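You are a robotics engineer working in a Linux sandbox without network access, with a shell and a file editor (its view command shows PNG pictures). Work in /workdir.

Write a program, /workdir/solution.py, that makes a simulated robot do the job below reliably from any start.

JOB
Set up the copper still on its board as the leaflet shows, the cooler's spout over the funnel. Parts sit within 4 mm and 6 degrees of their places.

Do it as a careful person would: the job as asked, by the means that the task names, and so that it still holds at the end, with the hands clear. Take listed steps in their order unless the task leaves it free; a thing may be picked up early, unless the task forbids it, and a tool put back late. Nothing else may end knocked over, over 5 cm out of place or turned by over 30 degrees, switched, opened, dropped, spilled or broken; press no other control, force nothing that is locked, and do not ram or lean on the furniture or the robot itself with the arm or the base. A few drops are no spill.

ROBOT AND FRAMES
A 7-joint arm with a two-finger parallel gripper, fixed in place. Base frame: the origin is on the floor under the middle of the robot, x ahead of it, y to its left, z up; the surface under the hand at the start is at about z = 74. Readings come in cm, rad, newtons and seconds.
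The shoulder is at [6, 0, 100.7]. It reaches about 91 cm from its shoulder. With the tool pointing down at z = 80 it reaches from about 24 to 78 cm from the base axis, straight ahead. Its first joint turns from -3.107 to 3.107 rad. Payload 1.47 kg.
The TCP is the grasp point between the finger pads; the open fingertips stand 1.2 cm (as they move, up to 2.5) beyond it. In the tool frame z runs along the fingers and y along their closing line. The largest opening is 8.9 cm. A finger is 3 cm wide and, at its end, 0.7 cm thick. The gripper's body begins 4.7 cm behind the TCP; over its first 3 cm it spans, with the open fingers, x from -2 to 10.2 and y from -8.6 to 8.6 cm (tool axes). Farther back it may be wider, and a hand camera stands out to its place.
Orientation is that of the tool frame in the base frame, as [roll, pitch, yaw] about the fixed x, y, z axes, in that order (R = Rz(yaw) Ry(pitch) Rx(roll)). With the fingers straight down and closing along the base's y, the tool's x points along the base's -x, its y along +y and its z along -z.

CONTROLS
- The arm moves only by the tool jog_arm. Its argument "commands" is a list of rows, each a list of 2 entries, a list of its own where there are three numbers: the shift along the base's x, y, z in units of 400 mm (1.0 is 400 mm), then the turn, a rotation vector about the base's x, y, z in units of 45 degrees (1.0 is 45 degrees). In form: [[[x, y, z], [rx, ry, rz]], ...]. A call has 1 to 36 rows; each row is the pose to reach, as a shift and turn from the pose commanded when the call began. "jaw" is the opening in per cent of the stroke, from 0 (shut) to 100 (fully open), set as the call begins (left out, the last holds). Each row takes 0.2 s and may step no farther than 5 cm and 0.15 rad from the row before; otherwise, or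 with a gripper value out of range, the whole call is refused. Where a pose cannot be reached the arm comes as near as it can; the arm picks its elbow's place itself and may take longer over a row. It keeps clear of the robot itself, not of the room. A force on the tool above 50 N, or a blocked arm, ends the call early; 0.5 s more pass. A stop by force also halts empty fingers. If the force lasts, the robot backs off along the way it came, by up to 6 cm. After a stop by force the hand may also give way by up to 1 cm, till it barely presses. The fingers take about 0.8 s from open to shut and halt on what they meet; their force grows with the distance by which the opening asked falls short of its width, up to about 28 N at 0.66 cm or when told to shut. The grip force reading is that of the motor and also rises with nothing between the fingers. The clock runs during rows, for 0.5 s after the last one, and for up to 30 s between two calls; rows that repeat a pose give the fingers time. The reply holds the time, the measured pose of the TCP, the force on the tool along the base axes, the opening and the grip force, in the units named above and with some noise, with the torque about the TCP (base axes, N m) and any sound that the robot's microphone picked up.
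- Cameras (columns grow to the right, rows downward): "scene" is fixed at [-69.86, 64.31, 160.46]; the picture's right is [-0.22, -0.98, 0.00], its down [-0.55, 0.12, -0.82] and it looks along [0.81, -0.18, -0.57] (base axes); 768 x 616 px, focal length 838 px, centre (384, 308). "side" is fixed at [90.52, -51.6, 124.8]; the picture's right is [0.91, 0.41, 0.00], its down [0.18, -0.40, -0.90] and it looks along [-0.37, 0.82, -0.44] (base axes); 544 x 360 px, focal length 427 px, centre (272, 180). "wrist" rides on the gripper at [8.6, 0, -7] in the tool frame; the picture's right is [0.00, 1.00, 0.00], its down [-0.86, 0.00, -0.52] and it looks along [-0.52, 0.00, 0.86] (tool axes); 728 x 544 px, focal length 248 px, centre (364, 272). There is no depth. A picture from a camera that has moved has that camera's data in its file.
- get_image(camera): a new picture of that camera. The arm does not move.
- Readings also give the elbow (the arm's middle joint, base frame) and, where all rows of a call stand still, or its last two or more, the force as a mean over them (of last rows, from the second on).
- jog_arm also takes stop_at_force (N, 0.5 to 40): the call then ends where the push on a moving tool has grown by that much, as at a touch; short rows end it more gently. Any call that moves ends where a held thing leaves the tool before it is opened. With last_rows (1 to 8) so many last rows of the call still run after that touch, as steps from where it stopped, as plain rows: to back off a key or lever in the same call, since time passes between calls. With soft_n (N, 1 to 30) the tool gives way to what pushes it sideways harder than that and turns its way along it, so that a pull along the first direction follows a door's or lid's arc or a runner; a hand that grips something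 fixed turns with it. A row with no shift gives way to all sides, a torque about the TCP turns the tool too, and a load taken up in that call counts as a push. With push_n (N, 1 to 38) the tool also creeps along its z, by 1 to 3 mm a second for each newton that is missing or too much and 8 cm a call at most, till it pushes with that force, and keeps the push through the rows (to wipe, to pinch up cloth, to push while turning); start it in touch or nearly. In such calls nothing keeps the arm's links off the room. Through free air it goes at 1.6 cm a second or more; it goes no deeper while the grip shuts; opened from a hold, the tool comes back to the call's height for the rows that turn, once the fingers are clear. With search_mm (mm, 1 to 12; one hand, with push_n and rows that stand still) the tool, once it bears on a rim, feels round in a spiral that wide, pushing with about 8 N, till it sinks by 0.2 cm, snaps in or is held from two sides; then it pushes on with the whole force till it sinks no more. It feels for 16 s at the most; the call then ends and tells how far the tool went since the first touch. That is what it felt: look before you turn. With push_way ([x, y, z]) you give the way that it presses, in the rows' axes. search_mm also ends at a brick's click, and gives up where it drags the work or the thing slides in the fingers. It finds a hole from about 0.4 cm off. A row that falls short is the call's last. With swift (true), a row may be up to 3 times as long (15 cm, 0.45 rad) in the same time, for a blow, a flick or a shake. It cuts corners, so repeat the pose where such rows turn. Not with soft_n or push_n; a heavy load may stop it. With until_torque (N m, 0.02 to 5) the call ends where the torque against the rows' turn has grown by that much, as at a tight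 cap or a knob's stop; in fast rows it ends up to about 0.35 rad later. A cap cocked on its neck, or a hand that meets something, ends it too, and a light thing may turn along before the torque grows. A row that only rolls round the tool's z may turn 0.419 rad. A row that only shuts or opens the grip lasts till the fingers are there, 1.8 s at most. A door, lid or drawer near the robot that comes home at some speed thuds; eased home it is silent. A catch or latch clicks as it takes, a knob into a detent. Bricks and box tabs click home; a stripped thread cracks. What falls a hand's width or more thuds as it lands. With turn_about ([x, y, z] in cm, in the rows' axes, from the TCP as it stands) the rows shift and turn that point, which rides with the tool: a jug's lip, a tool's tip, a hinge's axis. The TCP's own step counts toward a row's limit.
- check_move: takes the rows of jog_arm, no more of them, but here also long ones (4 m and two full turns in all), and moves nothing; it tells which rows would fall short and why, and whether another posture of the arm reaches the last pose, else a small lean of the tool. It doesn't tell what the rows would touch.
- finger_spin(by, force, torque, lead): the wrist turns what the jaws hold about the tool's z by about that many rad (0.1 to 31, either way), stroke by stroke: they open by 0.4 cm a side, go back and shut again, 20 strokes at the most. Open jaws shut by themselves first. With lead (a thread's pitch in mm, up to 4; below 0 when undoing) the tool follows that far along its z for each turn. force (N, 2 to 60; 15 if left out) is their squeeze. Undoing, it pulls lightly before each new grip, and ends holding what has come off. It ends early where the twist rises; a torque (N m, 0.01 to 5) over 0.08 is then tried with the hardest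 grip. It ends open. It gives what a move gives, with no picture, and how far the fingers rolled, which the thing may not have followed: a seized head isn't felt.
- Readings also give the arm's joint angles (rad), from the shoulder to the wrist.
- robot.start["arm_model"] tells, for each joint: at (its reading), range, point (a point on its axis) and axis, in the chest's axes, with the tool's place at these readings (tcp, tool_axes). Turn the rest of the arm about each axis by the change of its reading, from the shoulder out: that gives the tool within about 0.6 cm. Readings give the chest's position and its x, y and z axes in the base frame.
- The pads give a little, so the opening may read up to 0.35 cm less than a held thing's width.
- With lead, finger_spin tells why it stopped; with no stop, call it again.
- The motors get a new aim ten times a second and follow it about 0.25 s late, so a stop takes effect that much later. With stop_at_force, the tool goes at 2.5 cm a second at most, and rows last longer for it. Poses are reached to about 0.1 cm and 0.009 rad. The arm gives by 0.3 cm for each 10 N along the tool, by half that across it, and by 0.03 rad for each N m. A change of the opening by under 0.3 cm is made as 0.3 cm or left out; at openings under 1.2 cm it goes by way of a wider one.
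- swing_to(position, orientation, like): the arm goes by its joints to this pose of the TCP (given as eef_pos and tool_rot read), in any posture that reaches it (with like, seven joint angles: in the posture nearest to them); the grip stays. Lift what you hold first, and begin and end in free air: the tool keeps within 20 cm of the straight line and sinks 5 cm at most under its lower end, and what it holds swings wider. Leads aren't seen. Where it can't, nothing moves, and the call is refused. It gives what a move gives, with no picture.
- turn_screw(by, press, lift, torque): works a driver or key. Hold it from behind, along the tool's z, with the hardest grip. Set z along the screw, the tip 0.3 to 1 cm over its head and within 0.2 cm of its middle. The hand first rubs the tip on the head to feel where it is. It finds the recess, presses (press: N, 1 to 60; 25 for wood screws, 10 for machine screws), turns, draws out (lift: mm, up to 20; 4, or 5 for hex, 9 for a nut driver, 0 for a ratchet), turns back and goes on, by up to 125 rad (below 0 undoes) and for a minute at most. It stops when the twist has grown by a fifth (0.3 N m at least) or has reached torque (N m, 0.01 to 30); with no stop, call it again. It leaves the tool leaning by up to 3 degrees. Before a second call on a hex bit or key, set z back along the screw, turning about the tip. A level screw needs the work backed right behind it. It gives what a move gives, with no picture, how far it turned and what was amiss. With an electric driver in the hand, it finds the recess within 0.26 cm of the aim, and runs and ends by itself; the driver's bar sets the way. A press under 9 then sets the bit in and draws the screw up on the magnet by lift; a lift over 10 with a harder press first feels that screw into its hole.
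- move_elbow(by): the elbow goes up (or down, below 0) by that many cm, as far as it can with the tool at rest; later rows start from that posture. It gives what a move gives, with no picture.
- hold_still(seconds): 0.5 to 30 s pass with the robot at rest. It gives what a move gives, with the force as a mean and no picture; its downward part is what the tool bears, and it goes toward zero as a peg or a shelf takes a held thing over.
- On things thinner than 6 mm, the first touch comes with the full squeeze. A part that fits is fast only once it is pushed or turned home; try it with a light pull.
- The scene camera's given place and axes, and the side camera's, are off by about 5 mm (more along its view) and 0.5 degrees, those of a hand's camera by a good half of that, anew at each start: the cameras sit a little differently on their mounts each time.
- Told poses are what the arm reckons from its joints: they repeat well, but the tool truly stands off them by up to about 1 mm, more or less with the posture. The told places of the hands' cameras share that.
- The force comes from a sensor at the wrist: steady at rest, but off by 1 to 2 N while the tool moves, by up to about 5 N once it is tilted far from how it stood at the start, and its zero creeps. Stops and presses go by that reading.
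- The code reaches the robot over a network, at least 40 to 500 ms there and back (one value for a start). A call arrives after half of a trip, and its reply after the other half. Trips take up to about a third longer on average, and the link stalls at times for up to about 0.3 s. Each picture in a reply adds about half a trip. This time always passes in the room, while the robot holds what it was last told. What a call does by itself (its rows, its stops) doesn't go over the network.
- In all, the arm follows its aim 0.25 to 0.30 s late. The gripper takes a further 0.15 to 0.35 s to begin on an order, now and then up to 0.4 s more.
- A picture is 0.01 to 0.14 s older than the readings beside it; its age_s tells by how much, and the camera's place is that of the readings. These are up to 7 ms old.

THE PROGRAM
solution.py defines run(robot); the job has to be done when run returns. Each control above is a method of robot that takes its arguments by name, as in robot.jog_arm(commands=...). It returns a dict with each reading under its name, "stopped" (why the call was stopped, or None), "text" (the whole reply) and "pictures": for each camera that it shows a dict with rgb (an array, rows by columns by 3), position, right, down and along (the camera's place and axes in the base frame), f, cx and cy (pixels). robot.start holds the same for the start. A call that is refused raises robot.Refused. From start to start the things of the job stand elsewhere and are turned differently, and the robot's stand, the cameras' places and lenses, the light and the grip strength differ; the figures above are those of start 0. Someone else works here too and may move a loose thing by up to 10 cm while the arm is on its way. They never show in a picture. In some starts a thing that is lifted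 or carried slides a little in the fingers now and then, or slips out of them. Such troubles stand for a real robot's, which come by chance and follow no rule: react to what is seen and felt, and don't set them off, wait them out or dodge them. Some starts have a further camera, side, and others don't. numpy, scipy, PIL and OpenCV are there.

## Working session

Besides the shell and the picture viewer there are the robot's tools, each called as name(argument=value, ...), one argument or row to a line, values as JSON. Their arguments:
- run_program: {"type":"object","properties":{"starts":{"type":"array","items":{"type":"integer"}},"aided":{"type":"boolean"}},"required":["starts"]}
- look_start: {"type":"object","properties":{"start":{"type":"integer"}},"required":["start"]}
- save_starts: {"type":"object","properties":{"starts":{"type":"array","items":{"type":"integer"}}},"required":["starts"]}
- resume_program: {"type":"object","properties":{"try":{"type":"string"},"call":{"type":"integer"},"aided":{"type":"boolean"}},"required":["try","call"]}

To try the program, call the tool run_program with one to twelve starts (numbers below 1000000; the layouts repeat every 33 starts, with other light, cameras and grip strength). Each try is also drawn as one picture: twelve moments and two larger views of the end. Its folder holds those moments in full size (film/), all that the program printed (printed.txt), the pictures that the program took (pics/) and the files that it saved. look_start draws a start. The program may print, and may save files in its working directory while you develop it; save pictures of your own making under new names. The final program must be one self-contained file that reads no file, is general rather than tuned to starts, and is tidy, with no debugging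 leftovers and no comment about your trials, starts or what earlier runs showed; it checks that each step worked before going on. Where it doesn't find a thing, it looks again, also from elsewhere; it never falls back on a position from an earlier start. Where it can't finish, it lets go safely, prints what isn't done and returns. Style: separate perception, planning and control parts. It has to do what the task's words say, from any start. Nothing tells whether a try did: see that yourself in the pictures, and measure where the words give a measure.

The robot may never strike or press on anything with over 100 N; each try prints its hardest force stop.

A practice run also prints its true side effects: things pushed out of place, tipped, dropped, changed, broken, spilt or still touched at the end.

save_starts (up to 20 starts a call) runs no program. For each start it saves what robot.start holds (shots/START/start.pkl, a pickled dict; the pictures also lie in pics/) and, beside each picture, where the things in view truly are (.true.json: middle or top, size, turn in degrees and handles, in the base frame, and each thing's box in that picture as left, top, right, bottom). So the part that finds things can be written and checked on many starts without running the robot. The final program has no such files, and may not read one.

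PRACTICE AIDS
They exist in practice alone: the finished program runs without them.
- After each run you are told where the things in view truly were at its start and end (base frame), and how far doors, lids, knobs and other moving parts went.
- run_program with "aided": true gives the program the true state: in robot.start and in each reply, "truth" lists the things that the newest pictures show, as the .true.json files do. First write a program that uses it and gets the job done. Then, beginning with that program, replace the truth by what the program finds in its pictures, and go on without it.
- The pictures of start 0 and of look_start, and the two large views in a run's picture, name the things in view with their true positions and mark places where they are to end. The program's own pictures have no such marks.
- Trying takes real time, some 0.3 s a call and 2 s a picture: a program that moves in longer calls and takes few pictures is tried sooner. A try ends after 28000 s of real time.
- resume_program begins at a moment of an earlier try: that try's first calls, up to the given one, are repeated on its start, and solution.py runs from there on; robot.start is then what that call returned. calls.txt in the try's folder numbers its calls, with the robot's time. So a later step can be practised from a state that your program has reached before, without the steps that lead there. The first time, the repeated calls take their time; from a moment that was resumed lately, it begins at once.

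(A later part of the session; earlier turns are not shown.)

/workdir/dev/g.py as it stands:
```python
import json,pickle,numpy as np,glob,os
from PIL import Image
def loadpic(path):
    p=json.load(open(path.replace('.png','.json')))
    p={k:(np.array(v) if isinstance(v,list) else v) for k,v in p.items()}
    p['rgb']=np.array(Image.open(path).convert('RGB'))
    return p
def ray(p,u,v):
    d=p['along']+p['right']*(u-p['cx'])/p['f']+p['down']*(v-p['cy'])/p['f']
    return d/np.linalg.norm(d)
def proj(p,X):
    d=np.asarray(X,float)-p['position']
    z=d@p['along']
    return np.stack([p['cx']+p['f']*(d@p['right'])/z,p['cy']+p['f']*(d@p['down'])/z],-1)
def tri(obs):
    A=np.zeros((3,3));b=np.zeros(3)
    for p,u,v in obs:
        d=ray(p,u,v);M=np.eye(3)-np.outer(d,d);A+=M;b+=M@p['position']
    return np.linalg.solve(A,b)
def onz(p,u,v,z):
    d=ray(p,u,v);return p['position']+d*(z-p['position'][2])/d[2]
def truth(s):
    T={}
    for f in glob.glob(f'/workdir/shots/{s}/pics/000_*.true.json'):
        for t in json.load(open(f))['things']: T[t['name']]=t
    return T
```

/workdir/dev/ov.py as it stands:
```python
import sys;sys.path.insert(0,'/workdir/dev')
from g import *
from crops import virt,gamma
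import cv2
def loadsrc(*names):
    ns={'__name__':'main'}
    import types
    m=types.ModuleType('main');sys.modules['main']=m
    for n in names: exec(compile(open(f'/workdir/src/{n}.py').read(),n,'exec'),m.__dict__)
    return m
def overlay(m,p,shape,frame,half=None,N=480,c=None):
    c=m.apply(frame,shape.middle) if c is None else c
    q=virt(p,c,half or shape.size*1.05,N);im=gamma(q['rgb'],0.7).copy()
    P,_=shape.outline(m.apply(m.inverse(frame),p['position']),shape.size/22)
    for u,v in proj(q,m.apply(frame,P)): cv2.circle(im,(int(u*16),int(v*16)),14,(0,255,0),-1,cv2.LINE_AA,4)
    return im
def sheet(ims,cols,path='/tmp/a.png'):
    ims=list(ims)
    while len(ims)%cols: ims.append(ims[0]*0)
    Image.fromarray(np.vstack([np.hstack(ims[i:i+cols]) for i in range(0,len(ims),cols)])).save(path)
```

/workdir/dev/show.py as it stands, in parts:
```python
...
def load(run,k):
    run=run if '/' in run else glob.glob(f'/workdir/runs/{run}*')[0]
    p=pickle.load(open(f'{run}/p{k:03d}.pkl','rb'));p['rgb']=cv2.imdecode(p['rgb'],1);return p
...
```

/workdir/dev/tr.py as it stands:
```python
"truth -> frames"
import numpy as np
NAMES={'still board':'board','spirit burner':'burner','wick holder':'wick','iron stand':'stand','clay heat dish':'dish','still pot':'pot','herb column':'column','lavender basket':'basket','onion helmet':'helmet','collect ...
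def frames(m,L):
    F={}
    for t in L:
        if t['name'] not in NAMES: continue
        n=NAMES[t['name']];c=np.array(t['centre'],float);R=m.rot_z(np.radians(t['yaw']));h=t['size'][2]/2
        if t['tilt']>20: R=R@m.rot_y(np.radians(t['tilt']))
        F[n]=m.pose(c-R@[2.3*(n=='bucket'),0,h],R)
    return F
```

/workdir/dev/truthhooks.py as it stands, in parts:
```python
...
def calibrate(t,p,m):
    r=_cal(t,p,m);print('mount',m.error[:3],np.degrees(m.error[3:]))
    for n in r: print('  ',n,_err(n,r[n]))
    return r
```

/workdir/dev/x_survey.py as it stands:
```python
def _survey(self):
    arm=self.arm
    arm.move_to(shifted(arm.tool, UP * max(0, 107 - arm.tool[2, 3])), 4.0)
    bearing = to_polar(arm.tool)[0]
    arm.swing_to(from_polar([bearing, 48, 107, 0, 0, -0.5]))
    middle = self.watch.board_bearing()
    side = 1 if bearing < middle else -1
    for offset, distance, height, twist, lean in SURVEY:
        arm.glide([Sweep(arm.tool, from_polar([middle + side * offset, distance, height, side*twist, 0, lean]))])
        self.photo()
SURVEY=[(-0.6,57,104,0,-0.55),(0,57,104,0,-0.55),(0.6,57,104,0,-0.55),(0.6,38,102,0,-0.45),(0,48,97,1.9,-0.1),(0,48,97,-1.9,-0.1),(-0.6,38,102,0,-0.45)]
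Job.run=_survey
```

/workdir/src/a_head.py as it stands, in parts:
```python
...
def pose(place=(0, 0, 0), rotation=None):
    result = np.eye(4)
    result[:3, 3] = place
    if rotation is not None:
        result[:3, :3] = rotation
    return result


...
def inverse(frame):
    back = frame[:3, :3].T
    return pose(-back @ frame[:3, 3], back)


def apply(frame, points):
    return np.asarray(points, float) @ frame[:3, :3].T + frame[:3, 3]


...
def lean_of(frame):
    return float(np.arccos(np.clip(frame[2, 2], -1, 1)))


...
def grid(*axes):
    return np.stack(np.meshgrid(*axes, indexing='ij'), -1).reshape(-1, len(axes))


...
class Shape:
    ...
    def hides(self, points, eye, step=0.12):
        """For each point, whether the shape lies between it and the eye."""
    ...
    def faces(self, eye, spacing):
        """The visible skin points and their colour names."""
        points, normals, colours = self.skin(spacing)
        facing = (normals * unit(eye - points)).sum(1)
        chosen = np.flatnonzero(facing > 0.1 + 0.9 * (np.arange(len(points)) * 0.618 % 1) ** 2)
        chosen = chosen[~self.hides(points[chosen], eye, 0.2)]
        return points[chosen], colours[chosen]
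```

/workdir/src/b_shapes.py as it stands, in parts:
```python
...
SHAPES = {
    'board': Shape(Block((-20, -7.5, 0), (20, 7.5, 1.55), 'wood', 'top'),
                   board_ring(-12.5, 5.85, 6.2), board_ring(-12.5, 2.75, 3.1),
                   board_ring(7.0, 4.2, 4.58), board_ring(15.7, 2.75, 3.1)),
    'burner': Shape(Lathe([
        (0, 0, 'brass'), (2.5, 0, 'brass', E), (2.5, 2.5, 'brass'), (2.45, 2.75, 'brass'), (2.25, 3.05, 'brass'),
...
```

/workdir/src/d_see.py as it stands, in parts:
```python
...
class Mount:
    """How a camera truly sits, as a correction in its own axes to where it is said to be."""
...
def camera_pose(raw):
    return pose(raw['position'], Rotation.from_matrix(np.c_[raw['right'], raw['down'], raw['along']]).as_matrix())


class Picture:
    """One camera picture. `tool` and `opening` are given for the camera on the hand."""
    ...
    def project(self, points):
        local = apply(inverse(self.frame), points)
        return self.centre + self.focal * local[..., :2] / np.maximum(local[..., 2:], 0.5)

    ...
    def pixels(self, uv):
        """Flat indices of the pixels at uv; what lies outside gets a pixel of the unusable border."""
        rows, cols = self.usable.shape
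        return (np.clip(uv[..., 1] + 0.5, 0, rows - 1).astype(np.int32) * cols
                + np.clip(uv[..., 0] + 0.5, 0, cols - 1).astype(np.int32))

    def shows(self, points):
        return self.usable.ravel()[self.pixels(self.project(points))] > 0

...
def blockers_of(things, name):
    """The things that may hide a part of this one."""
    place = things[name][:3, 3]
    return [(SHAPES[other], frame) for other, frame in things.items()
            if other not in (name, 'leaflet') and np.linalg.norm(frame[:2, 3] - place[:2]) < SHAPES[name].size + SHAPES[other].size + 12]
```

run_program(
  starts=[67,78,83,92,98,72],
  aided=true,
)

```text
start 67: the program ran to its end; ended at 31 s after 16 calls; force stops 0; side effects: none; picture: runs/012_start67/film.png
truly, at the start (base frame, cm): still board middle [60.0, -20.5, 75.1], turned -97.0 degrees; spirit burner middle [43.9, -10.1, 76.1], turned 77.0 degrees; wick holder middle [37.7, -15.8, 75.1], turned -50.0 degrees; iron stand middle [59.7, 12.1, 77.9], turned 5.0 degrees; clay heat dish middle [41.8, 20.5, 75.0], turned -101.0 degrees; still pot middle [39.9, 2.0, 78.2], turned 22.0 degrees; herb column middle [41.4, -17.8, 76.9], turned -87.0 degrees; lavender basket middle [46.0, -29.4, 77.0], turned -91.0 degrees; onion helmet middle [43.9, -37.4, 77.7], turned 173.0 degrees; collecting flask middle [35.4, -45.3, 76.8], turned -1.0 degrees; enamel funnel middle [35.2, -31.0, 75.9], turned 92.0 degrees; cooler pedestal middle [65.1, -57.5, 78.6], turned 73.0 degrees; cooler bucket middle [47.1, -55.1, 78.3], turned -96.0 degrees; cooling coil middle [35.4, -54.2, 79.8], turned -178.0 degrees; swan neck pipe middle [47.2, -66.0, 80.1], turned 180.0 degrees; dial thermometer middle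 [35.2, -37.3, 75.7], turned 104.0 degrees
truly, at the end (base frame, cm): still board middle [60.0, -20.5, 75.1], turned -97.0 degrees; spirit burner middle [43.9, -10.1, 76.1], turned 77.0 degrees; wick holder middle [37.7, -15.8, 75.1], turned -50.0 degrees; iron stand middle [59.7, 12.1, 77.9], turned 5.0 degrees; clay heat dish middle [41.8, 20.5, 75.0], turned -101.0 degrees; still pot middle [39.9, 2.0, 78.2], turned 22.0 degrees; herb column middle [41.4, -17.8, 76.9], turned -87.0 degrees; lavender basket middle [46.0, -29.4, 77.0], turned -91.0 degrees; onion helmet middle [43.9, -37.4, 77.7], turned 173.0 degrees; collecting flask middle [35.4, -45.3, 76.8], turned -1.0 degrees; enamel funnel middle [35.2, -31.0, 75.9], turned 92.0 degrees; cooler pedestal middle [65.1, -57.5, 78.6], turned 73.0 degrees; cooler bucket middle [47.1, -55.1, 78.3], turned -96.0 degrees; cooling coil middle [35.4, -54.2, 79.8], turned -178.0 degrees; swan neck pipe middle [47.2, -66.0, 80.1], turned 180.0 degrees; dial thermometer middle [35.2, -37.3, 75.7], turned 104.0 degrees

start 78: the program ran to its end; ended at 32 s after 16 calls; force stops 0; side effects: none; picture: runs/012_start78/film.png
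truly, at the start (base frame, cm): still board middle [64.0, 37.1, 75.1], turned -45.0 degrees; spirit burner middle [42.7, 39.7, 76.1], turned -45.0 degrees; wick holder middle [44.5, 30.5, 75.1], turned 135.0 degrees; iron stand middle [49.6, 68.3, 77.9], turned -136.0 degrees; clay heat dish middle [20.8, 56.9, 75.0], turned 51.0 degrees; still pot middle [27.8, 40.5, 78.2], turned -139.0 degrees; herb column middle [47.9, 34.3, 76.9], turned 46.0 degrees; lavender basket middle [55.3, 26.6, 77.0], turned -70.0 degrees; onion helmet middle [64.4, 16.5, 77.7], turned -42.0 degrees; collecting flask middle [56.8, 9.7, 76.8], turned -120.0 degrees; enamel funnel middle [48.1, 14.6, 75.9], turned 43.0 degrees; cooler pedestal middle [89.6, 21.0, 78.6], turned 55.0 degrees; cooler bucket middle [78.0, 8.7, 78.3], turned -30.0 degrees; cooling coil middle [69.0, -0.7, 79.8], turned 58.0 degrees; swan neck pipe middle [87.2, 0.9, 80.1], turned -135.0 degrees; dial thermometer middle [46.5, 56.1, 75.7], turned -42.0 degrees
truly, at the end (base frame, cm): still board middle [64.0, 37.1, 75.1], turned -45.0 degrees; spirit burner middle [42.7, 39.7, 76.1], turned -45.0 degrees; wick holder middle [44.5, 30.5, 75.1], turned 135.0 degrees; iron stand middle [49.6, 68.3, 77.9], turned -136.0 degrees; clay heat dish middle [20.8, 56.9, 75.0], turned 51.0 degrees; still pot middle [27.8, 40.5, 78.2], turned -139.0 degrees; herb column middle [47.9, 34.3, 76.9], turned 46.0 degrees; lavender basket middle [55.3, 26.6, 77.0], turned -70.0 degrees; onion helmet middle [64.4, 16.5, 77.7], turned -42.0 degrees; collecting flask middle [56.8, 9.7, 76.8], turned -120.0 degrees; enamel funnel middle [48.1, 14.6, 75.9], turned 43.0 degrees; cooler pedestal middle [89.6, 21.0, 78.6],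 turned 55.0 degrees; cooler bucket middle [78.0, 8.7, 78.3], turned -30.0 degrees; cooling coil middle [69.0, -0.7, 79.8], turned 58.0 degrees; swan neck pipe middle [87.2, 0.9, 80.1], turned -135.0 degrees; dial thermometer middle [46.5, 56.1, 75.7], turned -42.0 degrees

start 83: the program ran to its end; ended at 34 s after 16 calls; force stops 0; side effects: none; picture: runs/012_start83/film.png
truly, at the start (base frame, cm): still board middle [53.2, -20.9, 75.1], turned -93.0 degrees; spirit burner middle [35.3, -6.4, 76.1], turned -106.0 degrees; wick holder middle [35.3, -20.4, 75.7], turned -62.0 degrees; iron stand middle [61.6, 11.2, 77.9], turned -142.0 degrees; clay heat dish middle [42.7, 29.3, 75.0], turned -126.0 degrees; still pot middle [39.2, 10.7, 78.2], turned -12.0 degrees; herb column middle [37.0, -14.2, 76.9], turned -95.0 degrees; lavender basket middle [39.1, -27.2, 77.0], turned -88.0 degrees; onion helmet middle [37.6, -37.1, 77.7], turned 101.0 degrees; collecting flask middle [28.0, -39.0, 76.8], turned -94.0 degrees; enamel funnel middle [25.9, -2.9, 75.4], turned -176.0 degrees; cooler pedestal middle [57.3, -49.3, 78.6], turned -37.0 degrees; cooler bucket middle [39.6, -51.8, 78.3], turned 173.0 degrees; cooling coil middle [42.5, -74.1, 79.8], turned 41.0 degrees; swan neck pipe middle [42.2, -61.0, 80.1], turned 180.0 degrees; dial thermometer middle [29.0, -27.0, 75.7], turned -89.0 degrees
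truly, at the end (base frame, cm): still board middle [53.2, -20.9, 75.1], turned -93.0 degrees; spirit burner middle [35.3, -6.4, 76.1], turned -106.0 degrees; wick holder middle [35.3, -20.4, 75.7], turned -62.0 degrees; iron stand middle [61.6, 11.2, 77.9], turned -142.0 degrees; clay heat dish middle [42.7, 29.3, 75.0], turned -126.0 degrees; still pot middle [39.2, 10.7, 78.2], turned -12.0 degrees; herb column middle [37.0, -14.2, 76.9], turned -95.0 degrees; lavender basket middle [39.1, -27.2, 77.0], turned -88.0 degrees; onion helmet middle [37.6, -37.1, 77.7], turned 101.0 degrees; collecting flask middle [28.0, -39.0, 76.8], turned -94.0 degrees; enamel funnel middle [25.9, -2.9, 75.4], turned -176.0 degrees; cooler pedestal middle [57.3, -49.3, 78.6], turned -37.0 degrees; cooler bucket middle [39.6, -51.8, 78.3], turned 173.0 degrees; cooling coil middle [42.5, -74.1, 79.8], turned 41.0 degrees; swan neck pipe middle [42.2, -61.0, 80.1], turned 180.0 degrees; dial thermometer middle [29.0, -27.0, 75.7], turned -89.0 degrees

start 92: the program ran to its end; ended at 31 s after 16 calls; force stops 0; side effects: none; picture: runs/012_start92/film.png
truly, at the start (base frame, cm): still board middle [58.4, -28.0, 75.1], turned -93.0 degrees; spirit burner middle [44.4, 1.4, 76.1], turned 3.0 degrees; wick holder middle [29.8, -18.2, 75.8], turned 27.0 degrees; iron stand middle [61.4, 6.4, 77.9], turned 37.0 degrees; clay heat dish middle [38.9, 20.4, 75.0], turned -175.0 degrees; still pot middle [37.1, -8.9, 78.2], turned -90.0 degrees; herb column middle [44.1, -24.3, 76.9], turned -173.0 degrees; lavender basket middle [44.9, -36.2, 77.0], turned -95.0 degrees; onion helmet middle [42.8, -45.3, 77.7], turned 80.0 degrees; collecting flask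 middle [30.5, -44.9, 76.8], turned -9.0 degrees; enamel funnel middle [34.6, -37.9, 75.9], turned -5.0 degrees; cooler pedestal middle [66.0, -62.6, 78.6], turned 0.0 degrees; cooler bucket middle [48.7, -59.5, 78.3], turned -97.0 degrees; cooling coil middle [34.3, -57.1, 79.8], turned 126.0 degrees; swan neck pipe middle [47.2, -71.0, 80.1], turned 180.0 degrees; dial thermometer middle [36.9, -25.3, 75.7], turned -145.0 degrees
truly, at the end (base frame, cm): still board middle [58.4, -28.0, 75.1], turned -93.0 degrees; spirit burner middle [44.4, 1.4, 76.1], turned 3.0 degrees; wick holder middle [29.8, -18.2, 75.8], turned 27.0 degrees; iron stand middle [61.4, 6.4, 77.9], turned 37.0 degrees; clay heat dish middle [38.9, 20.4, 75.0], turned -175.0 degrees; still pot middle [37.1, -8.9, 78.2], turned -90.0 degrees; herb column middle [44.1, -24.3, 76.9], turned -173.0 degrees; lavender basket middle [44.9, -36.2, 77.0], turned -95.0 degrees; onion helmet middle [42.8, -45.3, 77.7], turned 80.0 degrees; collecting flask middle [30.5, -44.9, 76.8], turned -9.0 degrees; enamel funnel middle [34.6, -37.9, 75.9], turned -5.0 degrees; cooler pedestal middle [66.0, -62.6, 78.6], turned 0.0 degrees; cooler bucket middle [48.7, -59.5, 78.3], turned -97.0 degrees; cooling coil middle [34.3, -57.1, 79.8], turned 126.0 degrees; swan neck pipe middle [47.2, -71.0, 80.1], turned 180.0 degrees; dial thermometer middle [36.9, -25.3, 75.7], turned -145.0 degrees

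start 98: the program ran to its end; ended at 29 s after 16 calls; force stops 0; side effects: none; picture: runs/012_start98/film.png
truly, at the start (base frame, cm): still board middle [63.3, -34.8, 75.1], turned 88.0 degrees; spirit burner middle [35.9, -13.0, 76.1], turned -44.0 degrees; wick holder middle [48.5, -9.9, 75.7], turned 21.0 degrees; iron stand middle [63.7, 5.0, 77.9], turned -50.0 degrees; clay heat dish middle [39.4, 15.6, 75.0], turned -95.0 degrees; still pot middle [37.5, -1.7, 78.2], turned -89.0 degrees; herb column middle [37.8, -24.4, 76.9], turned -63.0 degrees; lavender basket middle [50.0, -30.9, 77.0], turned 139.0 degrees; onion helmet middle [31.6, -38.9, 77.7], turned -54.0 degrees; collecting flask middle [33.0, -51.2, 76.8], turned -102.0 degrees; enamel funnel middle [46.7, -42.9, 75.9], turned -75.0 degrees; cooler pedestal middle [65.7, -64.4, 78.6], turned 126.0 degrees; cooler bucket middle [45.4, -58.9, 78.3], turned -86.0 degrees; cooling coil middle [33.8, -60.6, 79.8], turned -176.0 degrees; swan neck pipe middle [47.2, -71.0, 80.1], turned 180.0 degrees; dial thermometer middle [49.3, -20.6, 75.7], turned 87.0 degrees
truly, at the end (base frame, cm): still board middle [63.3, -34.8, 75.1], turned 88.0 degrees; spirit burner middle [35.9, -13.0, 76.1], turned -44.0 degrees; wick holder middle [48.5, -9.9, 75.7], turned 21.0 degrees; iron stand middle [63.7, 5.0, 77.9], turned -50.0 degrees; clay heat dish middle [39.4, 15.6, 75.0], turned -95.0 degrees; still pot middle [37.5, -1.7, 78.2], turned -89.0 degrees; herb column middle [37.8, -24.4, 76.9], turned -63.0 degrees; lavender basket middle [50.0, -30.9, 77.0], turned 139.0 degrees; onion helmet middle [31.6, -38.9, 77.7], turned -54.0 degrees; collecting flask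 middle [33.0, -51.2, 76.8], turned -102.0 degrees; enamel funnel middle [46.7, -42.9, 75.9], turned -75.0 degrees; cooler pedestal middle [65.7, -64.4, 78.6], turned 126.0 degrees; cooler bucket middle [45.4, -58.9, 78.3], turned -86.0 degrees; cooling coil middle [33.8, -60.6, 79.8], turned -176.0 degrees; swan neck pipe middle [47.2, -71.0, 80.1], turned 180.0 degrees; dial thermometer middle [49.3, -20.6, 75.7], turned 87.0 degrees

start 72: the program ran to its end; ended at 36 s after 16 calls; force stops 0; side effects: none; picture: runs/012_start72/film.png
truly, at the start (base frame, cm): still board middle [57.1, -19.3, 75.1], turned -89.0 degrees; spirit burner middle [47.8, 5.5, 76.1], turned -108.0 degrees; wick holder middle [39.8, -8.9, 75.7], turned -113.0 degrees; iron stand middle [60.0, 10.8, 77.9], turned 85.0 degrees; clay heat dish middle [44.0, 28.6, 75.0], turned 76.0 degrees; still pot middle [34.3, 8.0, 78.2], turned -114.0 degrees; herb column middle [31.2, -31.3, 76.9], turned -151.0 degrees; lavender basket middle [39.1, -18.4, 77.0], turned -83.0 degrees; onion helmet middle [42.1, -28.7, 77.7], turned -118.0 degrees; collecting flask middle [30.5, -59.3, 76.8], turned 154.0 degrees; enamel funnel middle [32.7, -19.0, 76.3], turned -90.0 degrees; cooler pedestal middle [60.8, -48.2, 78.6], turned 51.0 degrees; cooler bucket middle [46.6, -49.4, 78.3], turned -89.0 degrees; cooling coil middle [34.2, -48.7, 79.8], turned -150.0 degrees; swan neck pipe middle [47.2, -61.0, 80.1], turned 180.0 degrees; dial thermometer middle [44.6, -11.6, 75.7], turned 180.0 degrees
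truly, at the end (base frame, cm): still board middle [57.1, -19.3, 75.1], turned -89.0 degrees; spirit burner middle [47.8, 5.5, 76.1], turned -108.0 degrees; wick holder middle [39.8, -8.9, 75.7], turned -113.0 degrees; iron stand middle [60.0, 10.8, 77.9], turned 85.0 degrees; clay heat dish middle [44.0, 28.6, 75.0], turned 76.0 degrees; still pot middle [34.3, 8.0, 78.2], turned -114.0 degrees; herb column middle [31.2, -31.3, 76.9], turned -151.0 degrees; lavender basket middle [39.1, -18.4, 77.0], turned -83.0 degrees; onion helmet middle [42.1, -28.7, 77.7], turned -118.0 degrees; collecting flask middle [30.5, -59.3, 76.8], turned 154.0 degrees; enamel funnel middle [32.7, -19.0, 76.3], turned -90.0 degrees; cooler pedestal middle [60.8, -48.2, 78.6], turned 51.0 degrees; cooler bucket middle [46.6, -49.4, 78.3], turned -89.0 degrees; cooling coil middle [34.2, -48.7, 79.8], turned -150.0 degrees; swan neck pipe middle [47.2, -61.0, 80.1], turned 180.0 degrees; dial thermometer middle [44.6, -11.6, 75.7], turned 180.0 degrees
```

```bash
cd /workdir
cat > dev/data.py <<'E'
import sys;sys.path.insert(0,'/workdir/dev')
from ov import *
import tr
np.set_printoptions(suppress=True,linewidth=200,precision=2)
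def survey(m,run,n=8):
    "-> start, mount, pictures, truth frames, raw truth"
    st=pickle.load(open(run+'/start.pkl','rb'))
    tool=m.pose(st['eef_pos'],m.Rotation.from_euler('xyz',st['tool_rot']).as_matrix())
    mt=m.Mount(m.inverse(tool)@m.camera_pose(st['pictures']['wrist']));P=[];T={}
    for t in st.get('truth') or []: T[t['name']]=t
    for f in sorted(glob.glob(run+'/p0*.pkl'))[:n if '007_' in run else 7]:
        p=pickle.load(open(f,'rb'))
        if p['rgb'].ndim<3: p['rgb']=cv2.imdecode(p['rgb'],1)
        P.append(m.Picture(p,mt,m.pose(p['tcp'],p['R']),p['opening']))
        for t in p['truth'] or []: T[t['name']]=t
    return st,mt,P,tr.frames(m,T.values()),{tr.NAMES.get(k,k):v for k,v in T.items()}
RUNS=sorted(glob.glob('/workdir/runs/012_*'))+sorted(glob.glob('/workdir/runs/007_*'))+['/workdir/runs/011_start5']
E
cat > dev/cstat.py <<'E'
from data import *
m=loadsrc('a_head','b_shapes','c_hand','d_see')
def feats(P):
    l=np.log(P.smooth+6);f=np.dstack([l[...,0]-l[...,1],l[...,2]-l[...,1],l.mean(2)])
    s=f[::4,::4][P.usable[::4,::4]>0];g=s[(np.abs(s[:,:2]).max(1)<.2)]
    b=np.median(g,0);return f-b,b
S={}
for r in RUNS:
    st,mt,P,F,T=survey(m,r);F['cradle']=F['pipe'].copy()
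    F=m.calibrate(F,P,mt);bs=[]
    for p in P:
        f,b=feats(p);bs.append(b)
        for n,fr in F.items():
            if m.lean_of(fr)>.1: continue
            pts,c=m.SHAPES[n].faces(m.apply(m.inverse(fr),p.eye),m.SHAPES[n].size/8);pts=m.apply(fr,pts);k=p.shows(pts)
            for o,of in m.blockers_of(F,n):
                bk=m.inverse(of);k[k]=~o.hides(m.apply(bk,pts[k]),m.apply(bk,p.eye))
            v=f.reshape(-1,3)[p.pixels(p.project(pts[k]))]
            for cc in set(c[k]): S.setdefault((cc,n),[]).append(v[c[k]==cc])
        g=m.apply(F['board'],m.grid(np.arange(-35,35,1.5),np.arange(-16,12,1.5),[0]));k=p.shows(g)
        for n,of in F.items():
            bk=m.inverse(of);k[k]=~m.SHAPES[n].hides(m.apply(bk,g[k]),m.apply(bk,p.eye))
        S.setdefault(('bench','bench'),[]).append(f.reshape(-1,3)[p.pixels(p.project(g[k]))])
    print(r[-11:],mt.error[:3],np.mean(bs,0),np.std(bs,0),'grain',P[0].grain)
pickle.dump(S,open('/tmp/S.pkl','wb'))
for k in sorted(S):
    v=np.vstack(S[k]);q=np.percentile(v,[16,50,84],axis=0);print('%-9s%-12s%6d'%(*k,len(v)),q[1],(q[2]-q[0])/2)
E
cd dev; time OMP_NUM_THREADS=1 python3 cstat.py
```

```text
012_start67 [-0.14  0.07  0.4 ] [-0.    0.02  4.68] [0.01 0.01 0.08] grain 1.7073477506637573
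012_start72 [ 0.21 -0.37 -0.2 ] [ 0.02 -0.01  4.66] [0.01 0.01 0.08] grain 1.7378473281860352
012_start78 [-0.47  0.03  0.1 ] [ 0.03 -0.06  4.67] [0.   0.   0.05] grain 1.8580400943756104
012_start83 [-0.11 -0.15 -0.39] [ 0.02 -0.03  4.73] [0.01 0.01 0.06] grain 1.739776372909546
012_start92 [ 0.07  0.16 -1.02] [ 0.14 -0.11  4.53] [0.   0.   0.05] grain 1.997886061668396
012_start98 [0.07 0.1  0.09] [ 0.04 -0.03  4.65] [0.01 0.01 0.1 ] grain 2.0072238445281982
007_start34 [ 0.18  0.04 -0.26] [ 0.03 -0.07  4.48] [0.02 0.01 0.09] grain 1.6246023178100586
007_start37 [-0.11  0.19  0.07] [ 0.04 -0.09  4.68] [0.01 0.01 0.06] grain 1.4328217506408691
007_start45 [-0.06  0.46  0.1 ] [-0.    0.02  4.52] [0.01 0.01 0.1 ] grain 1.8316998481750488
007_start50 [ 0.03  0.11 -0.12] [ 0.05 -0.08  4.61] [0.01 0.   0.06] grain 1.4331189393997192
007_start51 [ 0.16 -0.16 -0.03] [ 0.03 -0.05  4.6 ] [0.03 0.03 0.06] grain 1.5317803621292114
007_start56 [-0.02 -0.   -0.61] [ 0.   -0.03  4.61] [0.03 0.02 0.05] grain 1.5537490844726562
007_start57 [0.18 0.12 0.22] [ 0.01 -0.01  4.6 ] [0.03 0.01 0.08] grain 2.024017572402954
007_start58 [-0.24  0.02 -0.03] [ 0.03 -0.    4.76] [0.01 0.01 0.08] grain 1.684329867362976
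007_start59 [0.18 0.25 0.15] [ 0.01 -0.04  4.65] [0.03 0.04 0.11] grain 1.9004141092300415
007_start60 [-0.44  0.22 -0.32] [ 0.06 -0.05  4.73] [0.01 0.01 0.07] grain 1.5176589488983154
007_start63 [-0.08  0.15  0.13] [-0.01 -0.02  4.6 ] [0.01 0.01 0.11] grain 1.7087771892547607
007_start65 [-0.51 -0.06  0.49] [ 0.08 -0.09  4.82] [0.01 0.01 0.1 ] grain 2.2917685508728027
/011_start5 [ 0.42  0.1  -0.48] [-0.04  0.01  4.5 ] [0.01 0.01 0.08] grain 1.5132139921188354
beech    pedestal      8217 [ 0.25 -0.45  0.38] [0.05 0.05 0.29]
bench    bench        44163 [-0.   -0.   -0.09] [0.02 0.02 0.21]
brass    board         3736 [ 0.33 -0.74 -0.38] [0.07 0.12 0.42]
brass    bucket         191 [ 0.15 -0.35 -0.29] [0.09 0.25 0.38]
brass    burner       11225 [ 0.22 -0.65 -0.46] [0.13 0.33 0.54]
brass    coil           479 [ 0.33 -0.7  -0.59] [0.16 0.31 0.51]
brass    pipe           483 [ 0.46 -0.75 -0.67] [0.17 0.29 0.41]
brass    wick          4532 [ 0.19 -0.47 -0.42] [0.12 0.33 0.61]
clay     dish         10503 [ 0.49 -0.37  0.15] [0.05 0.05 0.26]
copper   bucket        4565 [ 0.51 -0.44 -0.86] [0.12 0.21 0.37]
copper   coil          5197 [ 0.61 -0.46 -0.74] [0.3  0.28 0.74]
copper   column        7237 [ 0.44 -0.31 -0.89] [0.18 0.22 0.57]
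copper   helmet       11002 [ 0.56 -0.5  -0.59] [0.19 0.27 0.49]
copper   pipe           751 [ 0.56 -0.52 -0.65] [0.25 0.32 0.61]
copper   pot           8344 [ 0.55 -0.49 -0.61] [0.21 0.3  0.54]
glass    flask         7877 [-0.07  0.09 -0.38] [0.07 0.06 0.33]
iron     stand        10924 [ 0.04 -0.01 -0.76] [0.04 0.04 0.28]
lavender basket        4892 [0.13 0.28 0.23] [0.03 0.05 0.15]
lavender flask         1484 [ 0.14  0.31 -0.5 ] [0.08 0.14 0.37]
lining   bucket        3679 [ 0.25 -0.19 -0.83] [0.13 0.1  0.34]
lining   column        6952 [ 0.24 -0.11 -1.03] [0.16 0.13 0.46]
lining   helmet         645 [ 0.3  -0.17 -0.75] [0.24 0.17 0.68]
lining   pot           1259 [ 0.54 -0.33 -1.3 ] [0.27 0.18 0.7 ]
steel    basket        3800 [ 0.    0.01 -0.5 ] [0.06 0.07 0.47]
steel    thermometer   4642 [ 0.01 -0.02 -0.1 ] [0.04 0.04 0.6 ]
white    funnel        7894 [ 0.05 -0.08  0.32] [0.05 0.07 0.47]
white    thermometer   4884 [-0.   -0.    0.85] [0.04 0.04 0.1 ]
white    wick           879 [ 0.09 -0.15  0.3 ] [0.07 0.15 0.46]
wood     board         8414 [ 0.43 -0.36 -0.56] [0.06 0.11 0.18]
wood     cradle        1861 [ 0.41 -0.4  -0.45] [0.04 0.09 0.36]
real	1m5.776s
user	1m5.067s
sys	0m0.521s
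```

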